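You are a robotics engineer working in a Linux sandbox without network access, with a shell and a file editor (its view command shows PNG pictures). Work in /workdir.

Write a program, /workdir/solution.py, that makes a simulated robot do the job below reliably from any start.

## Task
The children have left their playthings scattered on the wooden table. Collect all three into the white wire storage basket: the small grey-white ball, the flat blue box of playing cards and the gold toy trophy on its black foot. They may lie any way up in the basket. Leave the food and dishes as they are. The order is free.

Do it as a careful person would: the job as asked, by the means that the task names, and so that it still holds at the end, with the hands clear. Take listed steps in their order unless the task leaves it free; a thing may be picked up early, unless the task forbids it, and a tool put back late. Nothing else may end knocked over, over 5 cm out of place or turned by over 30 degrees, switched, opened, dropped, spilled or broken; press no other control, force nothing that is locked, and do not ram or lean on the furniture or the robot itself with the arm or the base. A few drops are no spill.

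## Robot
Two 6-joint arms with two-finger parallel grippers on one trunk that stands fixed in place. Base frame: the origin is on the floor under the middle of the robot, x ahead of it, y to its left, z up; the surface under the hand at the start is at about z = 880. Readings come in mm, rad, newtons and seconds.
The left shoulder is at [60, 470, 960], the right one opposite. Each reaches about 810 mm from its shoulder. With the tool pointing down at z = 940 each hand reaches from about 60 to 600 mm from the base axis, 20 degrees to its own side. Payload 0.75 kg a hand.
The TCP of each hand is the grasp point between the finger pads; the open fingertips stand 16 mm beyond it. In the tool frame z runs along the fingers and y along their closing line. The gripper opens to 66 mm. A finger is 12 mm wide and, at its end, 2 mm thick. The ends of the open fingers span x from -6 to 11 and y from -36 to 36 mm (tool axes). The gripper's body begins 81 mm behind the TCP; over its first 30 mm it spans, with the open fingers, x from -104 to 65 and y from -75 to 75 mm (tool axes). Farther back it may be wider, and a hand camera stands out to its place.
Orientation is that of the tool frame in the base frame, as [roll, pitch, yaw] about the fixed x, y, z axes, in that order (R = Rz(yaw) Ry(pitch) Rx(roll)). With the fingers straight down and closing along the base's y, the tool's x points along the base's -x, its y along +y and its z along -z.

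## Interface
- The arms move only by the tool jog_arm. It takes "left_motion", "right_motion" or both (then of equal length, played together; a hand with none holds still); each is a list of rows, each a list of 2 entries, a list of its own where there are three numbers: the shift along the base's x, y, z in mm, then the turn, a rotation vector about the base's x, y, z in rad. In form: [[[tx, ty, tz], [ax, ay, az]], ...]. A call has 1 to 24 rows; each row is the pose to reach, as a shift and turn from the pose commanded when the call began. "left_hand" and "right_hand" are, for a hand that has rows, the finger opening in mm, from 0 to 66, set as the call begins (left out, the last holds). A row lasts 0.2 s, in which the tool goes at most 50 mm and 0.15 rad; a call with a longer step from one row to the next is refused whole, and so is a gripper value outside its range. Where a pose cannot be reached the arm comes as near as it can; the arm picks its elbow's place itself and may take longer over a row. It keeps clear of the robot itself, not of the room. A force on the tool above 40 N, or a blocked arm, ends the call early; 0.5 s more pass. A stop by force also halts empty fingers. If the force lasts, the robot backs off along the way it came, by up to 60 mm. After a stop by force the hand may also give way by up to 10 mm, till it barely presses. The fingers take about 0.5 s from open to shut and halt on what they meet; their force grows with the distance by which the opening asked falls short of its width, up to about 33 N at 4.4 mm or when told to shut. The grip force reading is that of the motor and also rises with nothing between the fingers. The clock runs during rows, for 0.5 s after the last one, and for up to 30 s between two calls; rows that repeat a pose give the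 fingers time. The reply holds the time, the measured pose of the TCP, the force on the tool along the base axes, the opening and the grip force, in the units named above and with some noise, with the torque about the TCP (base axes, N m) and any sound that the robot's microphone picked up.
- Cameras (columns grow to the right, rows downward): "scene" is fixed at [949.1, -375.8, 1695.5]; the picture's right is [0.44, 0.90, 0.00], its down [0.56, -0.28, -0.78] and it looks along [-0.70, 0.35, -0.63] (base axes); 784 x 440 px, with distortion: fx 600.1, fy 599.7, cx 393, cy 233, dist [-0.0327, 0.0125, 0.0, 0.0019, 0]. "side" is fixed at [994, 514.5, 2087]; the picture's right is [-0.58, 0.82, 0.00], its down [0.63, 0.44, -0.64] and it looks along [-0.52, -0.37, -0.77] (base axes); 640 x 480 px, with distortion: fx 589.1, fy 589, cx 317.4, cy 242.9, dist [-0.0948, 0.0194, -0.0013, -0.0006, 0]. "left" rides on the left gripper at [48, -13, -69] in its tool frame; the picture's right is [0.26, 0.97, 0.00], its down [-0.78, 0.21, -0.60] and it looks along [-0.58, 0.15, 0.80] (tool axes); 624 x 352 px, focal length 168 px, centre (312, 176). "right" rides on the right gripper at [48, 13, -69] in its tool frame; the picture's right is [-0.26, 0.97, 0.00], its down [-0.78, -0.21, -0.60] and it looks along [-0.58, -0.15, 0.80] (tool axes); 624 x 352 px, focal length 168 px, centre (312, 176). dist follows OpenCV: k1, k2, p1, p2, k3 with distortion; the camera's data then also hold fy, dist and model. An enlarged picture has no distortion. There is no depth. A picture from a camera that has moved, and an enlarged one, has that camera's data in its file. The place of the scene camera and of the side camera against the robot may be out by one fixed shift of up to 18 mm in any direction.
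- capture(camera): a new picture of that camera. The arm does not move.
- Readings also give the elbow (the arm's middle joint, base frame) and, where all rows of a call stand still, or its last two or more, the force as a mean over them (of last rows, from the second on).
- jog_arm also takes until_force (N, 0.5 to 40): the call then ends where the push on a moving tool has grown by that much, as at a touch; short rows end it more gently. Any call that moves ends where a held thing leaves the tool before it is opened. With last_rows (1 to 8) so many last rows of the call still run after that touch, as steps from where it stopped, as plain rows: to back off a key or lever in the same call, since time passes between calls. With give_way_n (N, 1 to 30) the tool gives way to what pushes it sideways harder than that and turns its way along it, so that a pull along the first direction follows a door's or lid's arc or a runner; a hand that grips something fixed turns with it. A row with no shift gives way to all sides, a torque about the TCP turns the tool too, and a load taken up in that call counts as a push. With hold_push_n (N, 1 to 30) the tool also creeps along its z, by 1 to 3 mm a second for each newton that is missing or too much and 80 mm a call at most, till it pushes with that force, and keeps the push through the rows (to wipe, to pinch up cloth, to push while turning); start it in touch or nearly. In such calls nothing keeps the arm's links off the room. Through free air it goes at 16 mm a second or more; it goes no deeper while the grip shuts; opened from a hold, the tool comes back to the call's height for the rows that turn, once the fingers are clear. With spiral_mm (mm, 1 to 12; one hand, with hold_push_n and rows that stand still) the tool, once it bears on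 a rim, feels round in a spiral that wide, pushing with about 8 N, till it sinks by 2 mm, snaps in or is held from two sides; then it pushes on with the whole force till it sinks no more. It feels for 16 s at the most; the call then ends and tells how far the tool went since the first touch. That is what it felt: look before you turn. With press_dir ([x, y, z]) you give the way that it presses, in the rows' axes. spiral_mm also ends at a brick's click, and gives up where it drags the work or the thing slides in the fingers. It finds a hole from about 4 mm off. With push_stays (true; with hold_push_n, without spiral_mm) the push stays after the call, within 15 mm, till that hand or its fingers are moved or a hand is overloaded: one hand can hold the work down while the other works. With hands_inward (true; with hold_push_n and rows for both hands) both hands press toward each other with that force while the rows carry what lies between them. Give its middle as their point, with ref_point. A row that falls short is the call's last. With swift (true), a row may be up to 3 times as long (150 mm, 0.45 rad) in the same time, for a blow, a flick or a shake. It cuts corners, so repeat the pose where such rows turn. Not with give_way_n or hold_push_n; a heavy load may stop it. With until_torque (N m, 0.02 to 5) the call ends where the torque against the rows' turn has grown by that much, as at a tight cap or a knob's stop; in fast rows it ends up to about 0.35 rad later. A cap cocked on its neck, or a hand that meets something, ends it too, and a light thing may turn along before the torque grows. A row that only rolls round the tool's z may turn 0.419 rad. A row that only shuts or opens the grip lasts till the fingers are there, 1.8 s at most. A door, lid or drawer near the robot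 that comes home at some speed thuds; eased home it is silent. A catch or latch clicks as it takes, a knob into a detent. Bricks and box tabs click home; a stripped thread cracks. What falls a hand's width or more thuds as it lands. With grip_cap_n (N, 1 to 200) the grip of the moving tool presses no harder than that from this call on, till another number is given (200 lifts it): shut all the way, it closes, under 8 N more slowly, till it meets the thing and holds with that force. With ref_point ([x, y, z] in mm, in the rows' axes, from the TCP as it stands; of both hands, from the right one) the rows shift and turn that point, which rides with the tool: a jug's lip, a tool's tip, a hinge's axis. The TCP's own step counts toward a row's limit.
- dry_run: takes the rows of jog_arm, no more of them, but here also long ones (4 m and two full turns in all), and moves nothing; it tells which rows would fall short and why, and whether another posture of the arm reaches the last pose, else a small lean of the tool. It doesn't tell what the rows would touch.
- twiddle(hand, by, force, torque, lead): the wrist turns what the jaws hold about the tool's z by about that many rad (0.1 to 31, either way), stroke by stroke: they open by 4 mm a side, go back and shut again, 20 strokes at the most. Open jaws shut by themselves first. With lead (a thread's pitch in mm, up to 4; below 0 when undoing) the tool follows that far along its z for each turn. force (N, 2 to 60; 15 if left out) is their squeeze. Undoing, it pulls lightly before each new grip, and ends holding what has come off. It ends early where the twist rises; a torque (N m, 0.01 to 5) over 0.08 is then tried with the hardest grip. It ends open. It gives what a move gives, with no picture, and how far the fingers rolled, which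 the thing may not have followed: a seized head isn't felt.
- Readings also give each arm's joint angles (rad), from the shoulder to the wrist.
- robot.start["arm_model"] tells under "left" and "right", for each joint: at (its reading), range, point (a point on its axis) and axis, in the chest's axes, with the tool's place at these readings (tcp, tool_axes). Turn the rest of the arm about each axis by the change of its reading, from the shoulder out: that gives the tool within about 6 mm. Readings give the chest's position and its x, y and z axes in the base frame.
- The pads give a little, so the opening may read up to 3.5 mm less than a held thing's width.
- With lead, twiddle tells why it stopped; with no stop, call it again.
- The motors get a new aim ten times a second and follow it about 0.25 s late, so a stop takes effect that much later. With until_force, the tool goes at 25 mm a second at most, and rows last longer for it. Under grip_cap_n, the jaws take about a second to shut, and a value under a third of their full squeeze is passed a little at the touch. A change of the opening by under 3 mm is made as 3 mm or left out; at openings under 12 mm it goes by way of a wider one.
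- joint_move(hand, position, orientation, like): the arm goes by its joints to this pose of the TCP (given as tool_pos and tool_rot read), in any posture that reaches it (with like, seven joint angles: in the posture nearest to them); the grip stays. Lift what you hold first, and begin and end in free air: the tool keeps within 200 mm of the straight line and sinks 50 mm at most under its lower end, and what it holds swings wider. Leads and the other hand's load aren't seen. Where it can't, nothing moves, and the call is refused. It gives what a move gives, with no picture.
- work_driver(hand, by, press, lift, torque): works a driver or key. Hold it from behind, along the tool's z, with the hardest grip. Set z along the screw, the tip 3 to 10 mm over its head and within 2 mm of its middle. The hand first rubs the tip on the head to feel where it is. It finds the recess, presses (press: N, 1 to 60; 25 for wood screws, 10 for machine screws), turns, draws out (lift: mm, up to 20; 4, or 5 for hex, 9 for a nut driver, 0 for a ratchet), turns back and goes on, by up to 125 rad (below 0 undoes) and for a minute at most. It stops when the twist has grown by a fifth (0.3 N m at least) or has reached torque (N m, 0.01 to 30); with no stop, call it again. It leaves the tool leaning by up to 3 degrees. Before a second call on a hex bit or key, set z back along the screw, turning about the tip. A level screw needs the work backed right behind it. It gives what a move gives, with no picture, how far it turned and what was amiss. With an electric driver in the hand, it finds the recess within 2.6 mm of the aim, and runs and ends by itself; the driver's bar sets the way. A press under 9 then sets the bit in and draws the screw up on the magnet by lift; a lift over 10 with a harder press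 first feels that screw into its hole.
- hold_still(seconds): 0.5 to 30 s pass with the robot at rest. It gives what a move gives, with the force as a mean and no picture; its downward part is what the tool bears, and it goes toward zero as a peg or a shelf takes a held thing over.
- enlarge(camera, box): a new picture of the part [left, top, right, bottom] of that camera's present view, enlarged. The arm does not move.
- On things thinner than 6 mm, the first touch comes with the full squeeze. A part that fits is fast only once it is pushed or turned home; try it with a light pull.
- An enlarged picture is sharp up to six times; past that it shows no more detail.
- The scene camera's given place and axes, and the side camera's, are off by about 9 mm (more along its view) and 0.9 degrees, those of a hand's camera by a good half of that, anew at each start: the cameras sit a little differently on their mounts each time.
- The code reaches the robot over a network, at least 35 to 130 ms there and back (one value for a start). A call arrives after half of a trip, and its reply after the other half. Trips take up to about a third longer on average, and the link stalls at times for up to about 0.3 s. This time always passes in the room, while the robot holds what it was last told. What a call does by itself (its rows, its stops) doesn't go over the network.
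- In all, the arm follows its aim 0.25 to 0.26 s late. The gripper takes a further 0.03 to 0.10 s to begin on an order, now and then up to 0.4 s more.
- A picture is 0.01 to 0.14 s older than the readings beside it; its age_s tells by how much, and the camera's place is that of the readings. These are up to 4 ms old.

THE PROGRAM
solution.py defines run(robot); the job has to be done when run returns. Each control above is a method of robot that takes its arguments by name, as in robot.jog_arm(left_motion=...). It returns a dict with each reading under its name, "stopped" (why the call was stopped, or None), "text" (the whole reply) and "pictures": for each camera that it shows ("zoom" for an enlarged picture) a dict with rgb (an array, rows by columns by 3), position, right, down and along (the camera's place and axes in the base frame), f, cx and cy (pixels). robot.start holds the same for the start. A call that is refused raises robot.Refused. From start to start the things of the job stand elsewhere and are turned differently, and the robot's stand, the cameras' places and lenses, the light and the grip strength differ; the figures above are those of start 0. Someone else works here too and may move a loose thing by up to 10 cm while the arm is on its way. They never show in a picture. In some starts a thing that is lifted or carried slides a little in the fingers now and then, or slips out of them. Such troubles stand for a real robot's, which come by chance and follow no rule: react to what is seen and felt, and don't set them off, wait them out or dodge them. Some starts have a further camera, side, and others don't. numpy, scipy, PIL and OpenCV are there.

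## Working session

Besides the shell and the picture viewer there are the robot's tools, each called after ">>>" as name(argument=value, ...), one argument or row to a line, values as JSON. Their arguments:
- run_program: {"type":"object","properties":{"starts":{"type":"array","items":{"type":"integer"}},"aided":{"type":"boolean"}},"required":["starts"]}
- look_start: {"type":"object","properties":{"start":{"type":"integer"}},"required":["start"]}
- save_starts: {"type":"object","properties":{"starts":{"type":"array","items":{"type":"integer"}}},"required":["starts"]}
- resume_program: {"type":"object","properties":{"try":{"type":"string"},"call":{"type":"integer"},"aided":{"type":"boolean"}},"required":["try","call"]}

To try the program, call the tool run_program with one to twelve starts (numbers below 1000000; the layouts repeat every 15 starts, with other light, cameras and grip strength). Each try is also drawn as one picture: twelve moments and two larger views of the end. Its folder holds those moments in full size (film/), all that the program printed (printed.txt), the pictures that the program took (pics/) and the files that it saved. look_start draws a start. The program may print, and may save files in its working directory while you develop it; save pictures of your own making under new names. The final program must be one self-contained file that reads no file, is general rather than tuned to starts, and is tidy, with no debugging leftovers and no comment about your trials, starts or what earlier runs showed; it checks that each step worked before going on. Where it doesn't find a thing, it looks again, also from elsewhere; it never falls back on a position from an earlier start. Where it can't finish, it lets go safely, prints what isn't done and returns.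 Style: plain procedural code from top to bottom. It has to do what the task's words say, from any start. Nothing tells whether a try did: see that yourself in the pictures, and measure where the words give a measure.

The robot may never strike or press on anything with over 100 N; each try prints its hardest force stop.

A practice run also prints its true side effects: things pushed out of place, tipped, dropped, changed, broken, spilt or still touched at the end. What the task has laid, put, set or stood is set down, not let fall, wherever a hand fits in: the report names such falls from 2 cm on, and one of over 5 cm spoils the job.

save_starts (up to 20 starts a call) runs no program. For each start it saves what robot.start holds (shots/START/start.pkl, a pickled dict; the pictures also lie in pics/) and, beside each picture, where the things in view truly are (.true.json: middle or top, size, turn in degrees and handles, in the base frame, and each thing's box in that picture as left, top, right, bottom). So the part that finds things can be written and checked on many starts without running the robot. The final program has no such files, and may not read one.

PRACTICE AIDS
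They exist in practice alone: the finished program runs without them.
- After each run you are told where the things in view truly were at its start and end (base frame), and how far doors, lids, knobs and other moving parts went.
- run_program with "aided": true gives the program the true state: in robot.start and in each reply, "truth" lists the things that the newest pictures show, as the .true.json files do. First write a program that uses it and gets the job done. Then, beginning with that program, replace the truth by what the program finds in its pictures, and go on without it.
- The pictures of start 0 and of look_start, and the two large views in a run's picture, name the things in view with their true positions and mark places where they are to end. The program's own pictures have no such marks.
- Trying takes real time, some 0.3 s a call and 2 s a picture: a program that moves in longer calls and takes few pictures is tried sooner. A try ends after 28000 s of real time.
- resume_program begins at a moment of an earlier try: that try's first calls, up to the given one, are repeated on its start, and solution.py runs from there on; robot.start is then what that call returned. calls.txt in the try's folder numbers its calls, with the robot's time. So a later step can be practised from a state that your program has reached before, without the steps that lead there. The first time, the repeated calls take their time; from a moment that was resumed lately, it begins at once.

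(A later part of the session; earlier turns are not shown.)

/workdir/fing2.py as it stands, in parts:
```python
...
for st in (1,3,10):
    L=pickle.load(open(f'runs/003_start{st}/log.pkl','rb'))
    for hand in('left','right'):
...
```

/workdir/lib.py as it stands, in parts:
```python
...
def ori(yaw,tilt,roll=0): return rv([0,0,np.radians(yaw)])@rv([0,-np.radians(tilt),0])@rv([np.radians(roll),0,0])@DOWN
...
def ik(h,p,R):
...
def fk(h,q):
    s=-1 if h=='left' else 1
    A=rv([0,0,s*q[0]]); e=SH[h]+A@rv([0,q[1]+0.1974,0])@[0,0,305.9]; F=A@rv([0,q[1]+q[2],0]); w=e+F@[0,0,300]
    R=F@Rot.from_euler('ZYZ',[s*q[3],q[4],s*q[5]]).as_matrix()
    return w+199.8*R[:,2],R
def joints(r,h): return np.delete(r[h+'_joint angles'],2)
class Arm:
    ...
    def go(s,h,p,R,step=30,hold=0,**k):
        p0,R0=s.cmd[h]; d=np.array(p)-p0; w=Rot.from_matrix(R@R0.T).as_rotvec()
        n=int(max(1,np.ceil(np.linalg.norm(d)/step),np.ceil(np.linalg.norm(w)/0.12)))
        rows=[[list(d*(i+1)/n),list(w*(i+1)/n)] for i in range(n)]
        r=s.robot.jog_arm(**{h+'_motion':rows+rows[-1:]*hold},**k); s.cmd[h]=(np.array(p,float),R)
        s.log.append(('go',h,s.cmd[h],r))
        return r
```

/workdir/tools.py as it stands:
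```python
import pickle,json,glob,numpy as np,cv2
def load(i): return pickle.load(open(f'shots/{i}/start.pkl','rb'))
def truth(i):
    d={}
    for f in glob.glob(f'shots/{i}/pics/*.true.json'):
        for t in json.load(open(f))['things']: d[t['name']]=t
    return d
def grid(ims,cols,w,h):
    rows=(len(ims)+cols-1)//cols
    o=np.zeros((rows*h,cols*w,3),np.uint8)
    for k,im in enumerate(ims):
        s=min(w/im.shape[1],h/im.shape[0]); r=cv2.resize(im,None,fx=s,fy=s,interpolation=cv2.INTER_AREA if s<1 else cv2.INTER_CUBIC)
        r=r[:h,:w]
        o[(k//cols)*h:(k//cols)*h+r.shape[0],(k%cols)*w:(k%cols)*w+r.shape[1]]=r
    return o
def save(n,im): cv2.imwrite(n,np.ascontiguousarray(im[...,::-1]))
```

View /workdir/tmp/a.png

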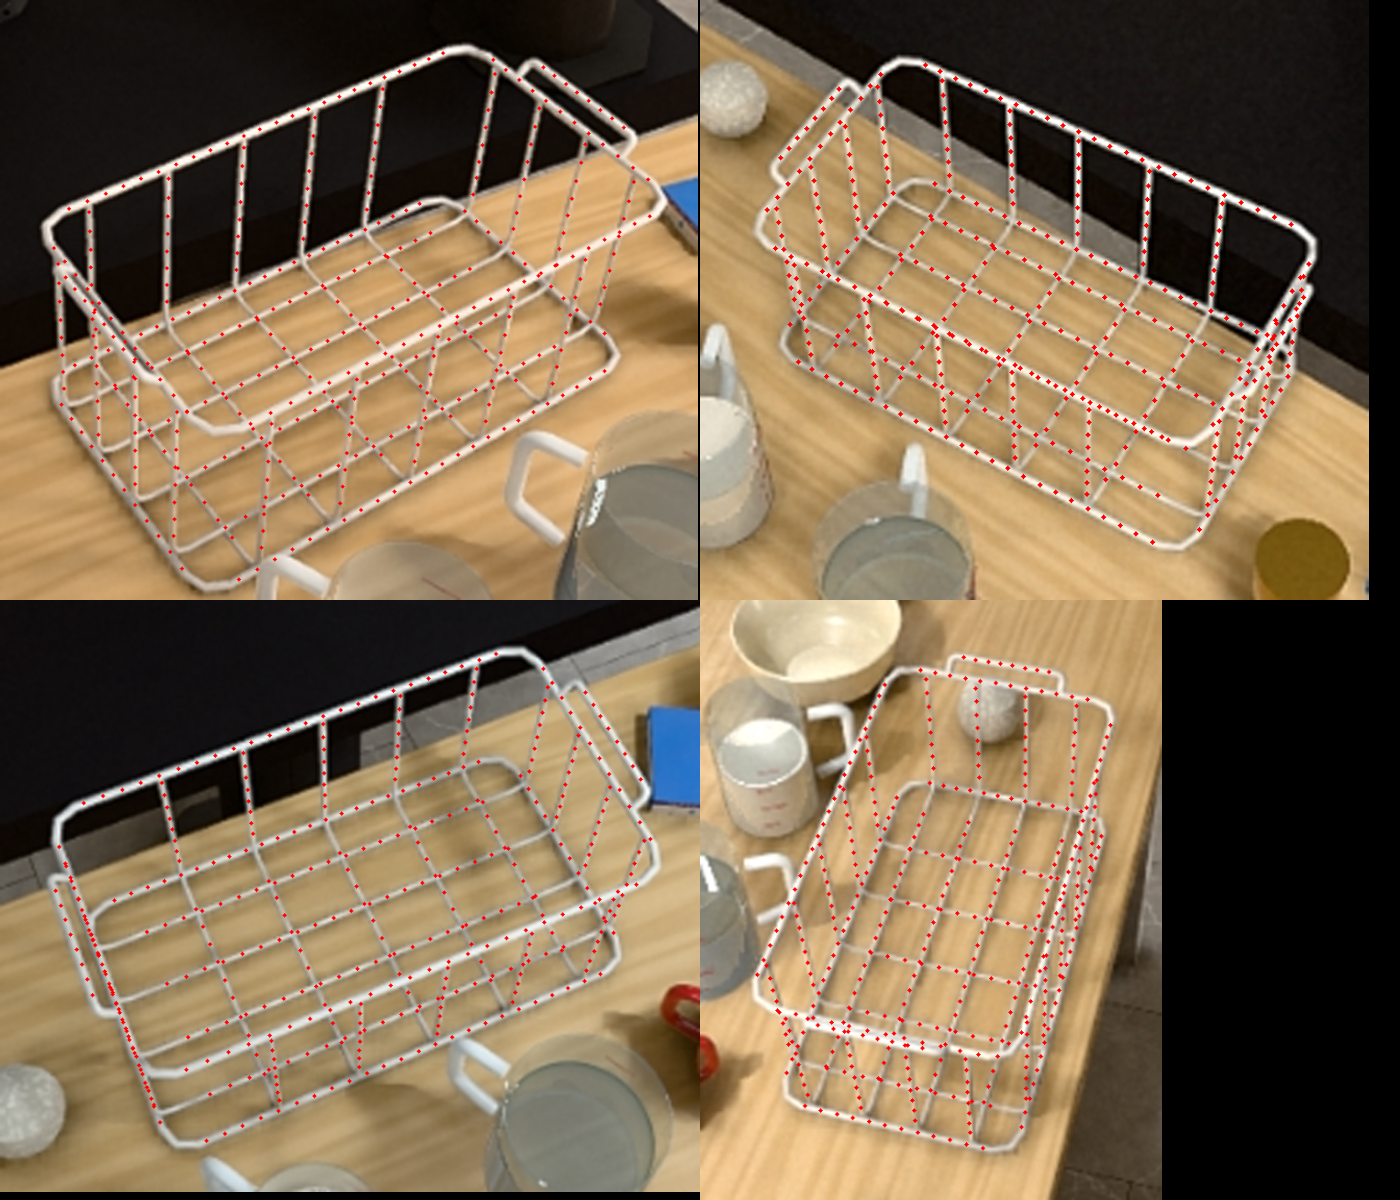

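```bash
cd /workdir
cat > vis.py <<'E'
import numpy as np, cv2
from scipy import ndimage as ndi
from scipy.spatial.transform import Rotation as Rot
def turn(v): return Rot.from_rotvec(v).as_matrix()
def unit(v): return v/np.linalg.norm(v,axis=-1,keepdims=True)
def frame(R,p):
    T=np.eye(4); T[:3,:3]=R; T[:3,3]=p; return T
def apply(T,X): return X@T[:3,:3].T+T[:3,3]
inv=np.linalg.inv
def tool(r,h): return frame(Rot.from_euler('xyz',r[h+'_tool_rot']).as_matrix(),r[h+'_tool_pos'])
def camframe(p): 
    U,_,V=np.linalg.svd(np.c_[p['right'],p['down'],p['along']]); return frame(U@V,p['position'])
def pixels(p,v):
    z=np.maximum(v[...,2],1.); x=v[...,0]/z; y=v[...,1]/z
    if 'dist' in p:
        k1,k2,p1,p2,k3=p['dist']; r=np.minimum(x*x+y*y,1.5); g=1+r*(k1+r*(k2+r*k3))
        x,y=x*g+2*p1*x*y+p2*(r+2*x*x),y*g+p1*(r+2*y*y)+2*p2*x*y
    return np.stack([x*p['f']+p['cx']-.5,y*p.get('fy',p['f'])+p['cy']-.5],-1)
def sample(g,q,fill=np.nan): return ndi.map_coordinates(g,[q[...,1],q[...,0]],order=1,cval=fill)
def finger_edges(w):
    X=[];D=[]
    for s in(-1,1):
        for a,b in(([-5.5,.1,15],[-10.3,1.37,1]),([4,0,16],[-4,0,16]),([7.8,7.9,1],[5.3,3.2,13])):
            a,b=[np.array([q[0],s*(w/2+q[1]),q[2]]) for q in(a,b)]
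            X.append(np.linspace(a,b,12)); D.append(np.tile(unit(b-a)*s,(12,1)))
    return np.concatenate(X),np.concatenate(D)
def calibrate(p,r,h):
    C=inv(tool(r,h))@camframe(p); X,D=finger_edges(r[h+'_width'])
    g=cv2.GaussianBlur(np.sqrt(p['rgb'].max(2).astype(np.float32)),(0,0),1.)
    def px(t,X): return pixels(p,(X-C[:3,3]-t)@C[:3,:3])
    u=px(0,X); d=unit(px(0,X+D)-u); n=np.c_[-d[:,1],d[:,0]]
    a=np.arange(-16,16.1,1.); t=np.stack(np.meshgrid(a,a,a),-1).reshape(-1,1,3)
    q=px(t,X[::3]); c=sample(g,q+4*n[::3],0)-sample(g,q-4*n[::3],16); t=t[np.minimum(c,5).sum(1).argmax(),0]
    s=np.arange(-5,5.1,.25)
    for _ in range(4):
        u=px(t,X); q=u[:,None]+s[:,None]*n[:,None]; c=np.nan_to_num(sample(g*g,q+n[:,None])-sample(g*g,q-n[:,None])); e=s[c.argmax(1)]
        J=np.stack([((px(t+.01*k,X)-u)*n).sum(1)*100 for k in np.eye(3)],1); w=(c.max(1)>12)/(1+(e/(1.5 if _<2 else .6))**2)
        t=t+np.linalg.solve(J.T@(J*w[:,None]),J.T@(w*e))
    C[:3,3]+=t
    return C,t,np.mean((np.abs(e)<1)&(c.max(1)>12))
def basket_wires():
    S=[]
    for s in(-1,1):
        for z in(6.3,155): S+=[([-160,s*100,z],[160,s*100,z],3),([s*180,-80,z],[s*180,80,z],3)]
        S+=[([s*192,-45,167],[s*192,45,167],2.7)]
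        S+=[([u,s*100,20],[u,s*100,147],1.9) for u in range(-140,101,60)]
        S+=[([s*180,v,20],[s*180,v,147],1.9) for v in range(-65,71,45)]
    S+=[([u,-88,1.8],[u,88,1.8],1.9) for u in range(-140,101,60)]
    S+=[([-168,v,6.4],[168,v,6.4],1.9) for v in range(-65,71,45)]
    out=[]
    for a,b,r in S:
        d=np.subtract(b,a); n=int(np.linalg.norm(d)/12)+1
        out.append(np.c_[np.linspace(a,b,n),np.tile(unit(d),(n,1)),[r]*n])
    return np.concatenate(out)
WIRES=basket_wires()
def wire_step(p,g,T,span,pivot,prior=None):
    X=apply(T,WIRES[:,:3]); D=WIRES[:,3:6]@T[:3,:3].T; u=pixels(p,X); d=unit(pixels(p,X+D)-u+1e-9); n=np.c_[-d[:,1],d[:,0]]
    rad=(WIRES[:,6]*p['f']/np.maximum(X[:,2],20)*np.linalg.norm(X,axis=1)/np.maximum(X[:,2],20)+1.3)[:,None]; s=np.linspace(-span,span,25)
    def at(o): return sample(g,u[:,None]+o[...,None]*n[:,None])
    o=s+0*rad; c=np.nan_to_num((at(o-.3*rad)+at(o+.3*rad)+at(o))/3-np.maximum(at(o-rad),at(o+rad)),nan=-9)
    j=(c*(1-.5*(s/span)**2)).argmax(1); e=s[j]; seen=(c[:,12]>-9)&(X[:,2]>20); ok=seen&(c[np.arange(len(j)),j]>.03)
    J=np.stack([((pixels(p,X+m)-u)*n).sum(1) for m in[np.cross(k*1e-4,X-pivot) for k in np.eye(3)]+list(np.eye(3)*1e-2)],1)/([1e-4]*3+[1e-2]*3)
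    x=np.zeros(6)
    for _ in range(5):
        w=ok/(1+((e-J@x)/(span/4))**2); x=np.linalg.solve(J.T@(J*w[:,None])+np.diag([1e3]*3+[.02]*3),J.T@(w*e))
    R=turn(x[:3]); return frame(R,pivot-R@pivot+x[3:])@T,(ok&(np.abs(e)<1)).sum(),seen.sum()
def fit_wires(p,T,pivot,rng=np.random.default_rng(0)):
    b=p['rgb'][...,2].astype(np.float32); g=cv2.GaussianBlur(np.log(b+25),(0,0),.6)
    dark=cv2.erode((cv2.blur(p['rgb'].max(2),(3,3))<45).astype(np.uint8),np.ones((15,15)))
    ridge=np.clip(np.maximum(g-cv2.morphologyEx(g,cv2.MORPH_OPEN,np.ones((7,7)))-.04,0)*6,0,1)
    ridge=cv2.GaussianBlur(ridge,(0,0),2)-cv2.GaussianBlur(ridge,(0,0),8)
    X=apply(T,WIRES[::3,:3])-pivot
    x=rng.normal(size=(6000,6))*([.04]*3+[9]*3)
    for it in range(3):
        q=pixels(p,X@turn(x[:,:3]).transpose(0,2,1)+pivot+x[:,None,3:]); sc=sample(ridge,q,0).sum(1); x=x[np.argsort(-sc)[:60 if it<2 else 6]]
        if it<2: x=np.r_[x,np.repeat(x,30,0)+rng.normal(size=(1800,6))*([.012]*3+[3]*3)/(it+1)]
    best=[]
    for y in x:
        R=turn(y[:3]); U=frame(R,pivot-R@pivot+y[3:])@T
        for span in(5,4,3,3,2,2): U,n,seen=wire_step(p,g,U,span,pivot)
        best.append((n,seen,U))
    return max(best,key=lambda b:b[0])
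E
cat > err.py <<'E'
from tools import *
from vis import *
import lib,sys
for st in(2,4):
    L=pickle.load(open(f'runs/004_start{st}/log.pkl','rb')); t=truth(st)['freezer basket']
    B=frame(turn([0,0,np.radians(t['yaw']+90)]),[*t['centre'][:2],880]); C={}; out=[]
    for k,h,r,c in L:
        if k=='cal': C[h],tt,q=calibrate(c['pictures']['zoom'],r,h); print(h,tt,q)
        if k=='pic':
            p=c['pictures'][h]; M=tool(r,h); n,seen,U=fit_wires(p,inv(M@C[h])@B,inv(C[h])[:3,3]); Tt=B@inv(U)@inv(C[h])
            w=Rot.from_matrix(Tt[:3,:3]@M[:3,:3].T).as_rotvec()
            print(h[0],n,M[:3,3].round(),'dp',(Tt[:3,3]-M[:3,3]).round(1),'dw',np.degrees(w).round(1),'dq',np.degrees(lib.ik(h,Tt[:3,3],Tt[:3,:3])-lib.ik(h,M[:3,3],M[:3,:3])).round(1)); out.append((h,M,Tt,n,r))
    pickle.dump(out,open(f'tmp/err{st}.pkl','wb'))
E
time python3 err.py > tmp/o.txt; head -50 tmp/o.txt
```

```text
left [-9.96  0.66  4.15] 0.625
right [-3.78 -5.61 -5.71] 1.0
l 314 [ 319.  211. 1119.] dp [-4.2  1.9 -4.3] dw [-1.4 -0.2  3.1] dq [-0.  -1.8  3.   0.5 -2.4  3.1]
l 319 [ 322.  213. 1118.] dp [-1.7  2.1 -2. ] dw [-1.3  0.4  3.3] dq [-0.5 -1.1  1.7  0.9 -1.3  2.9]
l 330 [ 321.  204. 1118.] dp [-3.8  1.7 -2. ] dw [-1.1  0.   3.3] dq [-0.  -1.4  2.2  0.5 -1.6  3.3]
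l 360 [ 324.  120. 1161.] dp [-3.1  2.4 -2.5] dw [-1.4  0.9  3. ] dq [-0.2 -1.8  3.1  0.6 -2.2  2.9]
l 365 [ 322.  111. 1168.] dp [-2.   2.5 -1.6] dw [-1.3  1.1  2.9] dq [-0.3 -1.5  2.6  0.7 -1.8  2.8]
l 336 [ 332.  118. 1158.] dp [-2.1  3.  -1.3] dw [-1.2  1.1  3. ] dq [-0.4 -1.5  2.4  0.7 -1.6  2.8]
l 372 [ 353.  223. 1178.] dp [-1.9  2.7 -2.4] dw [-1.9  1.4  2.9] dq [-0.8 -1.1  2.   1.2 -1.3  2.5]
l 378 [ 353.  227. 1171.] dp [-2.1  2.2 -2.3] dw [-1.7  1.3  2.8] dq [-0.6 -1.1  1.8  1.  -1.2  2.5]
l 332 [ 350.  224. 1170.] dp [-2.9  1.9 -3.6] dw [-1.9  1.1  2.7] dq [-0.5 -1.4  2.5  1.1 -1.8  2.5]
l 385 [ 321.  266. 1170.] dp [-3.   1.  -3.2] dw [-1.5  1.6  2.9] dq [-0.5 -1.1  1.9  1.  -1.2  2.6]
l 387 [ 318.  271. 1172.] dp [-2.9  0.8 -3.4] dw [-1.4  1.5  2.9] dq [-0.3 -1.1  1.9  0.8 -1.2  2.7]
l 384 [ 318.  274. 1176.] dp [-2.8  1.1 -3.6] dw [-1.5  1.4  2.9] dq [-0.5 -1.2  2.1  1.  -1.3  2.5]
l 359 [ 328.  256. 1131.] dp [-3.6  1.5 -3.9] dw [-1.3  0.5  3.3] dq [-0.2 -1.4  2.3  0.5 -1.7  3.1]
l 350 [ 326.  254. 1128.] dp [-3.9  1.1 -2.7] dw [-1.3  0.5  3.3] dq [-0.1 -1.3  2.   0.6 -1.4  3.3]
l 351 [ 327.  253. 1120.] dp [-3.5  1.5 -3.5] dw [-1.4  0.4  3.3] dq [-0.2 -1.4  2.2  0.6 -1.7  3.1]
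l 347 [ 299.  173. 1183.] dp [-1.2  1.  -3. ] dw [-0.7  1.8  2.9] dq [-0.4 -0.8  1.8  0.8 -1.2  2.6]
l 344 [ 301.  170. 1170.] dp [-1.3  1.6 -3.2] dw [-0.7  1.7  2.9] dq [-0.4 -0.9  2.   0.8 -1.3  2.5]
l 343 [ 301.  171. 1169.] dp [-1.3  1.7 -2.7] dw [-0.6  1.7  2.9] dq [-0.4 -0.9  1.8  0.7 -1.1  2.6]
l 353 [ 298.  177. 1149.] dp [-2.7  2.4 -3.3] dw [-0.9  1.5  3.1] dq [-0.3 -1.3  2.3  0.7 -1.6  2.6]
l 344 [ 294.  174. 1148.] dp [-1.4  2.5 -2.7] dw [-0.9  1.7  2.9] dq [-0.6 -1.   1.8  0.9 -1.1  2.3]
l 347 [ 296.  172. 1149.] dp [-2.1  2.4 -2.6] dw [-0.8  1.7  2.9] dq [-0.4 -1.1  1.9  0.8 -1.1  2.5]
l 330 [ 380.  250. 1127.] dp [-2.2  2.  -2.5] dw [-1.4  0.7  3.2] dq [-0.5 -1.1  1.9  0.9 -1.4  2.8]
l 326 [ 380.  250. 1122.] dp [-3.1  1.7 -2.6] dw [-1.4  0.7  3.2] dq [-0.4 -1.2  2.   0.8 -1.4  2.9]
l 327 [ 384.  247. 1119.] dp [-3.1  2.  -2.7] dw [-1.6  0.5  3.2] dq [-0.4 -1.4  2.3  0.9 -1.7  2.8]
r 352 [ 396. -159. 1135.] dp [ 0.6 -1.4 -3.7] dw [-0.7 -1.8  1.8] dq [ 0.2 -0.2  0.6 -1.  -0.5 -2.4]
r 347 [ 392. -151. 1130.] dp [ 0.6 -1.7 -3.5] dw [-0.8 -1.8  1.7] dq [ 0.2 -0.2  0.6 -1.1 -0.4 -2.3]
r 352 [ 392. -146. 1133.] dp [ 1.  -1.5 -3.4] dw [-0.7 -1.8  1.8] dq [ 0.2 -0.1  0.5 -1.  -0.5 -2.4]
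r 308 [ 374. -108. 1176.] dp [ 1.3 -2.1 -2.6] dw [-0.6 -1.8  1.6] dq [ 0.  -0.4  0.9 -0.8 -0.6 -2.5]
r 310 [ 373. -108. 1170.] dp [ 0.7 -2.5 -2.8] dw [-0.6 -1.8  1.7] dq [ 0.  -0.6  1.2 -0.8 -0.7 -2.5]
r 299 [ 372. -107. 1179.] dp [ 1.2 -0.9 -1.8] dw [-0.9 -1.7  1.6] dq [ 0.2  0.   0.1 -1.  -0.  -2.1]
r 343 [ 340. -166. 1126.] dp [-0.1 -3.1 -0.9] dw [-0.7 -1.3  2.1] dq [ 0.3 -0.7  1.1 -1.2 -0.6 -2.2]
r 339 [ 337. -169. 1116.] dp [-0.2 -3.3 -0.7] dw [-0.6 -1.3  2.2] dq [ 0.2 -0.8  1.2 -1.1 -0.7 -2.2]
r 331 [ 334. -169. 1122.] dp [ 0.3 -3.1 -0.5] dw [-0.5 -1.2  2.2] dq [ 0.2 -0.7  1.  -1.  -0.6 -2.3]
r 334 [ 328. -156. 1153.] dp [-1.9 -2.5 -1.8] dw [-1.  -2.   2.2] dq [ 0.6 -1.1  1.9 -1.3 -1.4 -2. ]
r 343 [ 328. -155. 1153.] dp [-2.  -2.8 -2. ] dw [-1.  -2.   2.2] dq [ 0.5 -1.2  2.  -1.2 -1.4 -2. ]
r 333 [ 329. -155. 1153.] dp [-2.3 -2.4 -1.4] dw [-1.1 -2.   2.2] dq [ 0.7 -1.1  1.7 -1.4 -1.2 -1.9]
r 316 [ 327.  -24. 1112.] dp [-2.5  0.6 -0.9] dw [-1.1 -2.1  2.2] dq [ 0.9 -0.5  1.1 -1.6 -0.9 -1.7]
r 313 [ 326.  -22. 1111.] dp [-2.5 -0.1 -0.9] dw [-1.  -2.1  2.1] dq [ 0.8 -0.6  1.3 -1.6 -0.9 -1.7]
r 327 [ 322.  -18. 1109.] dp [-2.5  0.5 -0.6] dw [-1.1 -2.1  2.1] dq [ 0.9 -0.5  1.  -1.7 -0.8 -1.6]
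r 324 [ 308.   -6. 1124.] dp [-2.5 -0.4 -0.6] dw [-1.1 -2.1  2.2] dq [ 0.8 -0.6  1.3 -1.5 -0.8 -1.8]
r 314 [ 306.   -9. 1130.] dp [-2.3 -0.7 -0.8] dw [-1.  -2.1  2.1] dq [ 0.7 -0.8  1.5 -1.5 -1.1 -1.8]
r 317 [ 306.   -7. 1120.] dp [-2.4  0.2 -0.4] dw [-1.1 -2.   2. ] dq [ 0.8 -0.4  0.9 -1.5 -0.6 -1.7]
r 366 [ 350. -108. 1146.] dp [-0.1 -3.2 -3.4] dw [-0.3 -1.7  2. ] dq [ 0.1 -1.2  2.4 -1.  -1.5 -2.7]
r 370 [ 348. -108. 1133.] dp [-0.2 -3.4 -3.6] dw [-0.1 -1.9  2. ] dq [ 0.1 -1.4  2.6 -1.  -1.8 -2.8]
r 369 [ 349. -111. 1136.] dp [ 0.3 -3.2 -2.5] dw [-0.2 -1.7  1.9] dq [ 0.1 -1.1  2.  -1.  -1.4 -2.6]
r 289 [ 340. -131. 1108.] dp [-2.  -2.5 -2.4] dw [-1.  -2.3  2.3] dq [ 0.5 -1.   1.8 -1.3 -1.5 -2.2]
r 266 [ 334. -139. 1108.] dp [ 2.9 -2.3 -1.2] dw [-1.  -1.3  2.5] dq [-0.5  0.   0.2  0.1 -0.2 -3.5]
r 267 [ 338. -136. 1102.] dp [ 4.4 -2.7 -1.1] dw [-0.9 -0.8  2.6] dq [-1.1  0.3 -0.2  0.9  0.2 -4.2]
real	0m30.515s
user	0m28.983s
sys	0m1.357s
```

```bash
cd /workdir
cat > solution.py <<'E'
import sys; sys.path.insert(0,'/workdir')
from lib import *
def run(robot):
    A=Arm(robot); h='right'; out=[]
    for base,R in(([330,-470,1000],ori(0,10)),([500,-420,1010],ori(0,15))):
        A.go(h,np.add(base,[0,0,60]),R); A.go(h,base,R)
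        q0=ik(h,np.array(base,float),R)
        r=A.go(h,base,R); print('a',np.degrees(joints(r,h)-q0))
        r=robot.hold_still(seconds=3); print('b',np.degrees(joints(r,h)-q0))
        for a in [0.5,1,1.5,2,2.5,3,2.5,2,1.5,1,0.5,0,-0.5,-1,-1.5,-2,-2.5,-3,-2,-1,0,1,2,3,0]:
            q=q0+np.radians(a)*np.array([.5,1,-1,.5,.5,.5]); r=A.go(h,*fk(h,q)); print(a,np.degrees(joints(r,h)-q0),'err',np.degrees(joints(r,h)-q),r[h+'_wrist_force'])
    pickle.dump(A.log,open('log.pkl','wb'))
E
```

```text
(no output)
```

>>> run_program(
  starts=[2],
  aided=true,
)

```text
start 2: the program ran to its end; ended at 54 s after 58 calls; force stops 0; side effects: none; picture: runs/005_start2/film.png
truly, at the start (base frame, mm): dryer ball middle [358.0, -269.0, 911.0], turned 68.0 degrees; freezer basket middle [405.0, 50.0, 965.0], turned -180.0 degrees; playing card box middle [362.0, 332.0, 890.0], turned -64.0 degrees; trophy middle [428.0, 481.0, 955.0], turned 152.0 degrees; kitchen scale tare button middle [604.0, -525.0, 899.0], slid to -0.0 (shut 0.0, open 2.0)
truly, at the end (base frame, mm): dryer ball middle [358.0, -269.0, 911.0], turned 68.0 degrees; freezer basket middle [405.0, 50.0, 965.0], turned -180.0 degrees; playing card box middle [362.0, 332.0, 890.0], turned -64.0 degrees; trophy middle [428.0, 481.0, 955.0], turned 152.0 degrees; kitchen scale tare button middle [604.0, -525.0, 899.0], slid to -0.0 (shut 0.0, open 2.0); kitchen scale middle [690.0, -470.0, 889.0], turned -90.0 degrees; mixing bowl middle [630.0, -250.0, 918.0], turned 90.0 degrees; lid middle [865.0, -435.0, 972.0], turned -90.0 degrees; milk jug middle [601.0, -73.0, 945.0], turned -90.0 degrees; honey jar middle [865.0, -435.0, 928.0], turned -90.0 degrees
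truly, parts that move: kitchen scale tare button slides from 0 (shut) to 2 (open) mm: -0 at the start, -0 to -0 on the way, -0 at the end
 -0.1   0.49] err [ 0.03 -0.35  0.62 -0.35 -0.35  0.24] [-6.4, -1.9, 0.4]
1 [ 0.34  0.55  0.12  0.18 -0.1   0.55] err [-0.16 -0.45  1.12 -0.32 -0.6   0.05] [-12.5, -1.7, -2.7]
1.5 [ 0.68  1.06 -0.28  0.35  0.13  0.77] err [-0.07 -0.44  1.22 -0.4  -0.62  0.02] [-16.5, -3.4, -6.2]
2 [ 0.86  1.58 -0.8   0.7   0.42  1.06] err [-0.14 -0.42  1.2  -0.3  -0.58  0.06] [-16.3, -2.5, -6.3]
2.5 [ 1.08  2.04 -1.37  0.99  0.82  1.29] err [-0.17 -0.46  1.13 -0.26 -0.43  0.04] [-16.1, -3.1, -6.1]
3 [ 1.37  2.67 -1.89  1.16  1.11  1.46] err [-0.13 -0.33  1.11 -0.34 -0.39 -0.04] [-16.1, -3.1, -6.2]
2.5 [ 1.37  2.67 -2.    1.27  1.22  1.46] err [ 0.12  0.17  0.5   0.02 -0.03  0.21] [-8.2, -0.5, -3.0]
2 [ 1.37  2.67 -1.89  0.76  1.11  1.46] err [ 0.37  0.67  0.11 -0.24  0.11  0.46] [11.6, 1.5, 5.1]
1.5 [ 0.97  2.67 -1.32  0.76  0.82  1.18] err [0.22 1.17 0.18 0.01 0.07 0.43] [15.5, 4.0, 4.5]
1 [ 0.68  2.55 -0.69  0.76  0.42  0.49] err [ 0.18  1.55  0.31  0.26 -0.08 -0.01] [18.2, 4.2, 3.4]
0.5 [ 0.45  2.04 -0.4   0.3   0.31  0.09] err [ 0.2   1.54  0.1   0.05  0.06 -0.16] [16.8, 3.3, 2.6]
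0 [ 0.05  1.75 -0.28  0.18  0.19 -0.26] err [ 0.05  1.75 -0.28  0.18  0.19 -0.26] [17.4, 3.2, 3.3]
-0.5 [-0.06  1.06  0.69 -0.33 -0.27 -0.14] err [ 0.19  1.56  0.19 -0.08 -0.02  0.11] [18.4, 2.1, 3.7]
-1 [-0.23  0.78  0.8  -0.45 -0.27 -0.26] err [ 0.27  1.78 -0.2   0.05  0.23  0.24] [16.9, 2.2, 2.9]
-1.5 [-0.63  0.15  1.32 -0.73 -0.5  -0.72] err [ 0.12  1.65 -0.18  0.02  0.25  0.03] [18.5, 2.2, 3.8]
-2 [-0.86 -0.37  1.89 -0.91 -0.9  -0.83] err [ 0.14  1.63 -0.11  0.09  0.1   0.17] [17.2, 3.6, 4.1]
-2.5 [-0.92 -0.83  2.52 -1.31 -1.18 -1.06] err [ 0.33  1.67  0.02 -0.06  0.07  0.19] [16.5, 1.9, 5.1]
-3 [-1.32 -1.34  2.98 -1.42 -1.47 -1.46] err [ 0.18  1.66 -0.02  0.08  0.03  0.04] [17.6, 2.9, 4.7]
-2 [-1.15 -1.46  2.98 -1.13 -1.47 -1.23] err [-0.15  0.54  0.98 -0.13 -0.47 -0.23] [1.1, 0.4, -1.7]
-1 [-0.46 -1.34  2.12 -0.91 -1.01 -0.54] err [ 0.04 -0.34  1.12 -0.41 -0.51 -0.04] [-14.7, -2.5, -5.5]
0 [-0.06 -0.54  1.32 -0.1  -0.78 -0.14] err [-0.06 -0.54  1.32 -0.1  -0.78 -0.14] [-15.0, -2.5, -7.6]
1 [ 0.45  0.66  0.12  0.3  -0.27  0.26] err [-0.05 -0.34  1.12 -0.2  -0.77 -0.24] [-15.7, -3.5, -6.6]
2 [ 0.97  1.58 -0.92  0.7   0.31  0.77] err [-0.03 -0.42  1.08 -0.3  -0.69 -0.23] [-16.2, -3.9, -6.4]
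3 [ 1.54  2.67 -1.89  1.1   0.82  1.35] err [ 0.04 -0.33  1.11 -0.4  -0.68 -0.15] [-16.2, -3.4, -5.7]
0 [ 0.28  1.58 -0.11 -0.1   0.13  0.26] err [ 0.28  1.58 -0.11 -0.1   0.13  0.26] [17.1, 3.3, 3.7]
```

```bash
cd /workdir && cat runs/005_start2/printed.txt | head -30
```

```text
a [ 0.17 -0.47 -0.07 -0.11  0.37  0.29]
b [ 0.17 -0.47  0.05 -0.11  0.37  0.29]
0.5 [ 0.17 -0.36  0.16  0.29  0.25  0.17] err [-0.08 -0.86  0.66  0.04  0.   -0.08] [-5.3, 2.5, -0.8]
1 [ 0.52  0.21 -0.18  0.4   0.54  0.57] err [ 0.02 -0.79  0.82 -0.1   0.04  0.07] [-10.2, -0.8, -8.1]
1.5 [ 0.8   0.62 -0.64  0.8   0.65  0.69] err [ 0.05 -0.88  0.86  0.05 -0.1  -0.06] [-10.3, 0.0, -8.0]
2 [ 0.97  1.19 -1.04  0.8   0.65  0.97] err [-0.03 -0.81  0.96 -0.2  -0.35 -0.03] [-10.4, -2.4, -6.4]
2.5 [ 0.97  1.93 -1.84  1.09  1.23  0.97] err [-0.28 -0.57  0.66 -0.16 -0.02 -0.28] [-9.8, -1.2, -7.1]
3 [ 1.32  2.33 -2.13  1.38  1.34  1.32] err [-0.18 -0.67  0.87 -0.12 -0.16 -0.18] [-11.0, 0.1, -6.7]
2.5 [ 1.09  2.33 -2.25  1.2   1.34  1.09] err [-0.16 -0.17  0.25 -0.05  0.09 -0.16] [0.9, 0.1, 1.7]
2 [ 1.09  2.33 -2.13  1.09  1.34  0.97] err [ 0.09  0.33 -0.13  0.09  0.34 -0.03] [8.0, 1.9, 4.2]
1.5 [ 0.92  1.99 -1.56  0.8   0.94  0.8 ] err [ 0.17  0.49 -0.06  0.05  0.19  0.05] [12.0, 1.7, 4.2]
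1 [ 0.57  1.82 -1.27  0.57  0.77  0.57] err [ 0.07  0.82 -0.27  0.07  0.27  0.07] [12.2, 1.5, 5.1]
0.5 [ 0.29  1.3  -0.87  0.29  0.77  0.29] err [ 0.04  0.8  -0.37  0.04  0.52  0.04] [12.1, 0.1, 4.7]
0 [ 0.11  0.79 -0.35  0.11  0.65  0.17] err [ 0.11  0.79 -0.35  0.11  0.65  0.17] [11.9, 0.8, 4.5]
-0.5 [ 0.11  0.04  0.33 -0.17  0.25  0.17] err [ 0.36  0.54 -0.17  0.08  0.5   0.42] [12.0, 1.4, 5.7]
-1 [-0.4  -0.36  0.73 -0.29 -0.03 -0.92] err [ 0.1   0.64 -0.27  0.21  0.47 -0.42] [12.1, 1.0, 5.8]
-1.5 [-0.8  -1.1   1.54 -0.52 -0.55 -1.2 ] err [-0.05  0.4   0.04  0.23  0.2  -0.45] [12.0, 1.2, 4.7]
-2 [-0.92 -1.68  1.94 -0.69 -0.66 -1.32] err [ 0.08  0.32 -0.06  0.31  0.34 -0.32] [11.5, 0.3, 5.4]
-2.5 [-1.2  -2.19  2.45 -0.92 -0.78 -1.49] err [ 0.05  0.31 -0.05  0.33  0.47 -0.24] [11.7, 1.2, 5.6]
-3 [-1.49 -2.48  2.85 -1.09 -1.18 -1.72] err [ 0.01  0.52 -0.15  0.41  0.32 -0.22] [12.3, 0.7, 5.6]
-2 [-0.97 -2.48  2.85 -1.2  -1.18 -1.09] err [ 0.03 -0.48  0.85 -0.2  -0.18 -0.09] [-4.3, -2.3, -6.0]
-1 [-0.4  -1.91  1.82 -0.92 -0.78 -0.69] err [ 0.1  -0.91  0.82 -0.42 -0.28 -0.19] [-10.5, -0.9, -7.5]
0 [-0.29 -0.76  0.85 -0.11 -0.03 -0.17] err [-0.29 -0.76  0.85 -0.11 -0.03 -0.17] [-10.3, -2.2, -7.8]
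1 [ 0.52  0.33 -0.47  0.11  0.65  0.52] err [ 0.02 -0.67  0.53 -0.39  0.15  0.02] [-9.5, -0.8, -7.4]
2 [ 1.09  1.13 -1.04  0.57  0.77  0.97] err [ 0.09 -0.87  0.96 -0.43 -0.23 -0.03] [-10.8, -0.5, -7.6]
3 [ 1.49  2.1  -2.07  1.2   1.34  1.38] err [-0.01 -0.9   0.93 -0.3  -0.16 -0.12] [-9.4, -0.4, -6.5]
0 [ 0.    0.62 -0.24  0.4   0.42  0.  ] err [ 0.    0.62 -0.24  0.4   0.42  0.  ] [12.4, 2.0, 4.4]
a [-0.06 -0.25  0.    0.07 -0.1  -0.43]
b [-0.06 -0.25  0.12  0.07 -0.1  -0.43]
0.5 [ 0.28  0.15  0.12 -0.1  -0.1   0.49] err [ 0.03 -0.35  0.62 -0.35 -0.35  0.24] [-6.4, -1.9, 0.4]
```

```bash
cd /workdir
cat > tro.py <<'E'
from tools import *
from vis import *
L=pickle.load(open('runs/002_start0/log.pkl','rb'))
p=[p for r in L for p in r['pictures'].values()][3]
C=inv(camframe(p))
prof=[(0,30),(22,30),(22,10),(65,8),(100,27),(150,30)]
im=cv2.resize(p['rgb'][180:440,260:500],None,fx=4,fy=4,interpolation=cv2.INTER_CUBIC); im=(255*(im/255.)**0.7).astype(np.uint8)
from scipy.optimize import least_squares
def px(X): return (pixels(p,apply(C,X))-[260,180]+.5)*4
im2=im.copy()
s=least_squares(lambda x:np.r_[px(np.array([x[0],x[1],x[2]+150]))-[582,228],px(np.array([x[0],x[1],x[2]+22]))-[386,750],0.1*(x[2]-880)],[481,332,880.]); print(s.x,s.fun)
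a=np.linspace(0,6.283,40)
for z,r in prof:
    for q in px(s.x+np.c_[r*np.cos(a),r*np.sin(a),z+0*a]): cv2.circle(im2,tuple(q.astype(int)),2,(0,0,255),-1)
save('tmp/a.png',np.hstack([im[100:,150:850],im2[100:,150:850]]))
E
python3 tro.py
```

```text
[494.73840112 305.47073708 882.37710019] [-2.95597602 -1.03747279  3.20139428  1.12691646  0.23771002]
```

View /workdir/tmp/a.png

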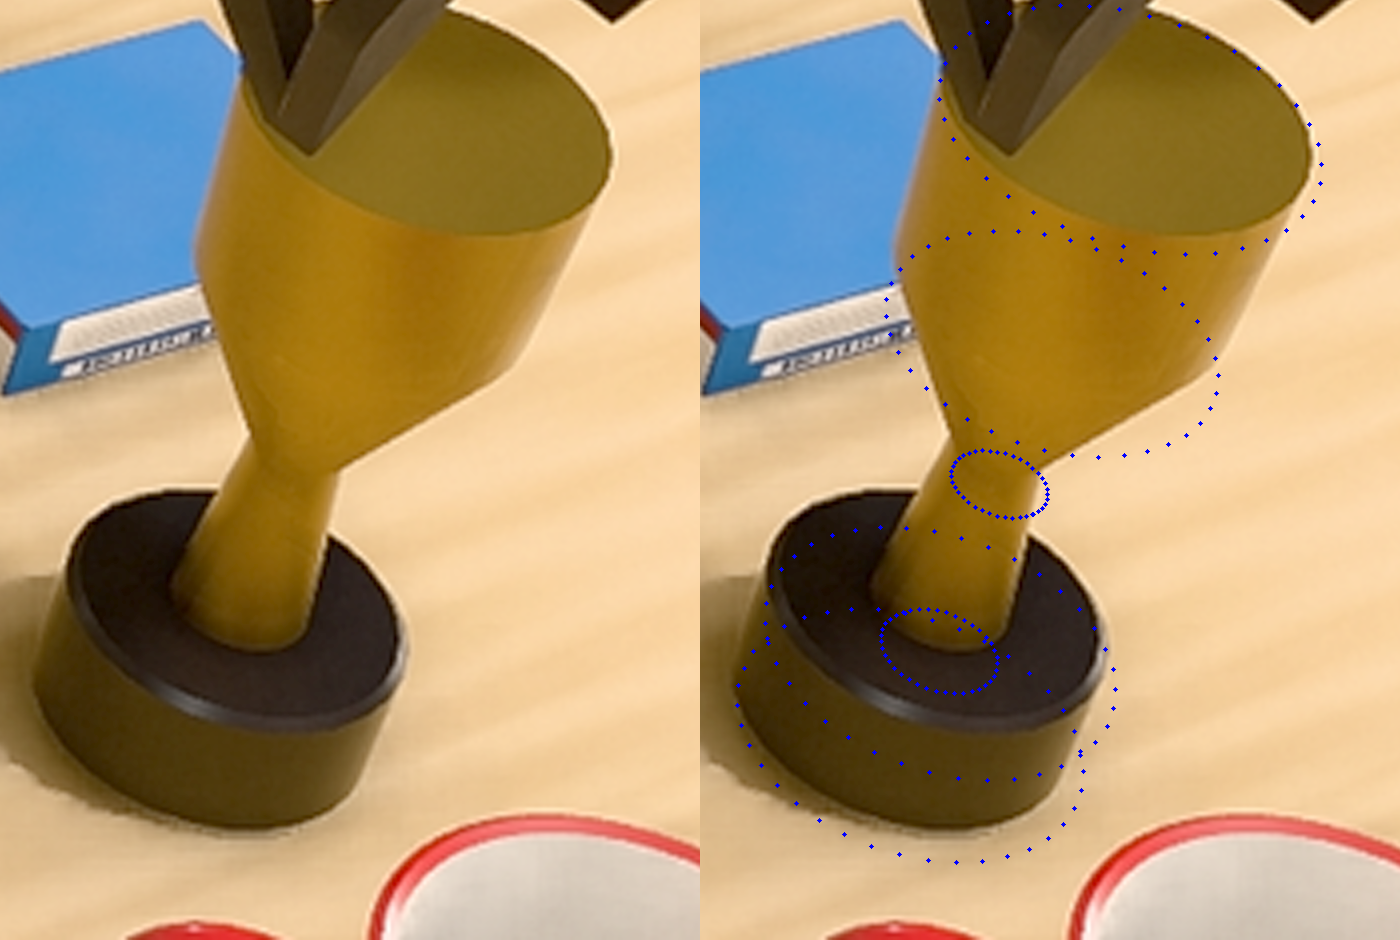

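```bash
cd /workdir && cat > fm.py <<'E'
from tools import *
from vis import *
FING=np.array([[5.3,0,16],[-5.3,0,16],[5,2.2,16],[-5,2.2,16],[-27,5.5,-48],[-27,18,-48],[18,5,-20],[17,22,-30],[29,5,-34],[29,28,-40],[29,6,-52],[29,28,-52]])
ims=[]
for st,hand in((3,'left'),(1,'right')):
    L=[x for x in pickle.load(open(f'runs/003_start{st}/log.pkl','rb')) if x[0]==hand]
    C,t,q=calibrate(L[0][3],L[0][1],hand); print(t,q)
    for h,r,p,z in L[:1]+L[2:3]:
        im=cv2.resize((255*(p['rgb']/255.)**0.5).astype(np.uint8),None,fx=1.3,fy=1.3)
        for s in(-1,1):
            u=(pixels(p,apply(inv(C),FING*[1,s,1]+[0,s*r[h+'_width']/2,0]))+.5)*1.3
            cv2.polylines(im,[cv2.convexHull(u.astype(np.int32))],True,(255,0,0),1)
            for k,q in enumerate(u[4:]): cv2.putText(im,str(k+4),tuple(q.astype(int)),0,.4,(0,255,255)); cv2.circle(im,tuple(q.astype(int)),2,(0,255,255),-1)
        ims.append(im)
save('tmp/a.png',grid(ims,2,812,458))
E
python3 fm.py
```

```text
[-7.98028048  3.02687619  2.33543853] 0.5694444444444444
[ -2.05228549  -1.6372196  -10.94270983] 0.75
```

View /workdir/tmp/a.png

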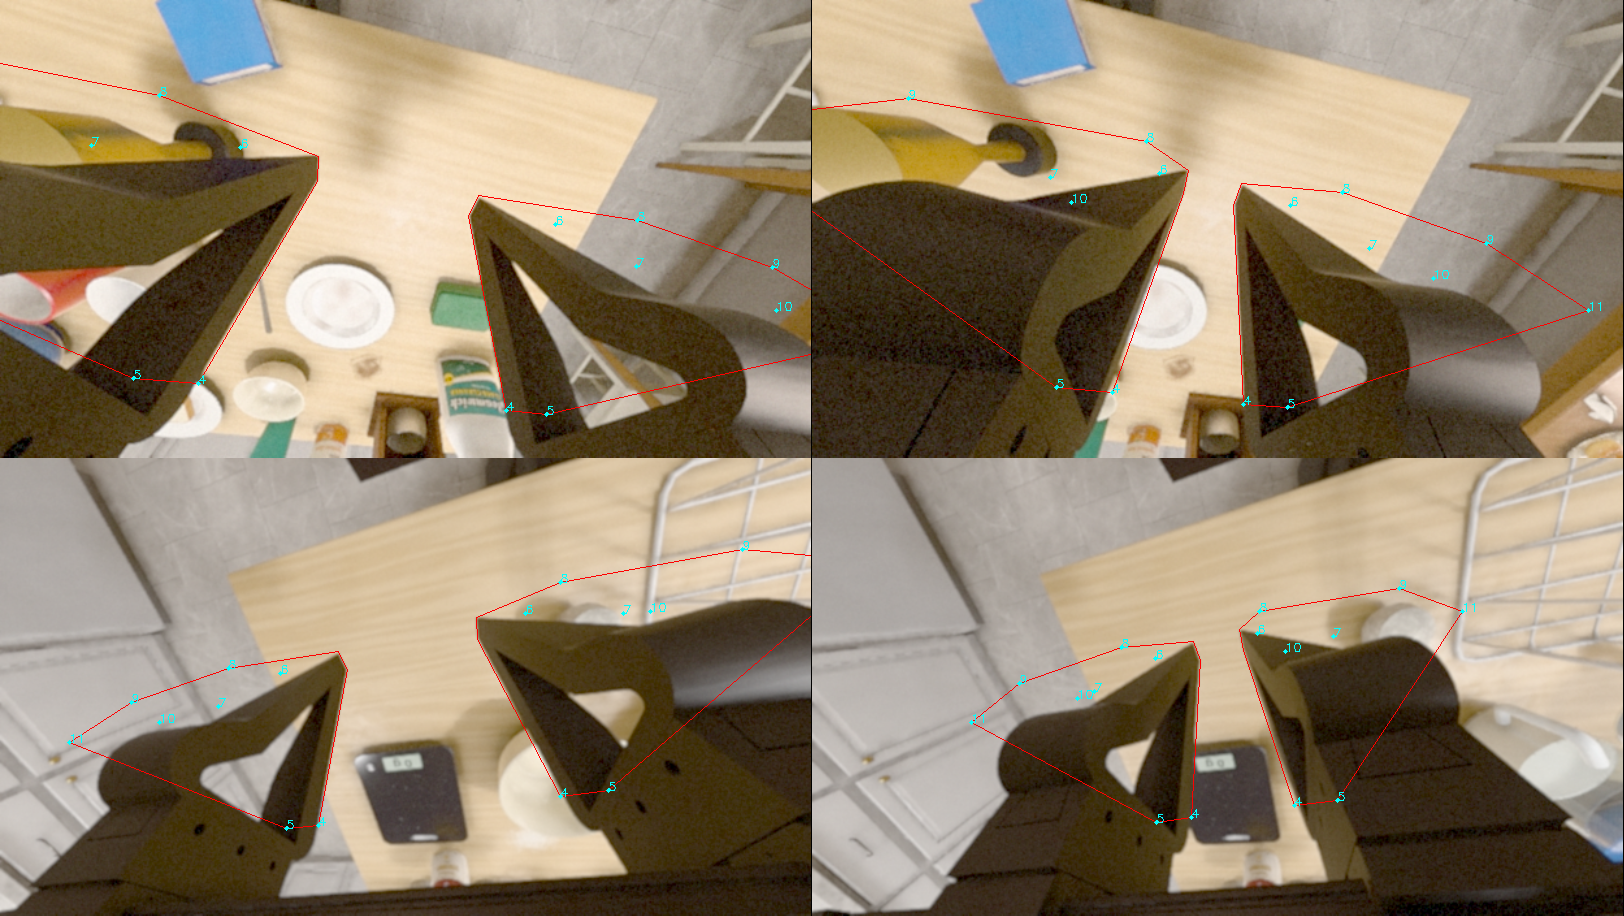

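```bash
cd /workdir
cat > crops.py <<'E'
from tools import *
rows=[]
for name in('dryer ball','trophy'):
    ims=[]
    for i in range(20):
        s=load(i)
        for c in s['pictures']:
            for t in json.load(open(f'shots/{i}/pics/000_{c}.true.json'))['things']:
                if t['name']==name and 'box' in t:
                    l,tp,r,b=t['box']; cx,cy=(l+r)/2,(tp+b)/2; h=int(max(r-l,b-tp)*.7)
                    ims.append(cv2.getRectSubPix(s['pictures'][c]['rgb'],(2*h,2*h),(cx,cy)))
    rows.append(grid(ims,16,110,110))
save('tmp/a.png',np.vstack(rows))
E
python3 crops.py
```

```text
(no output)
```

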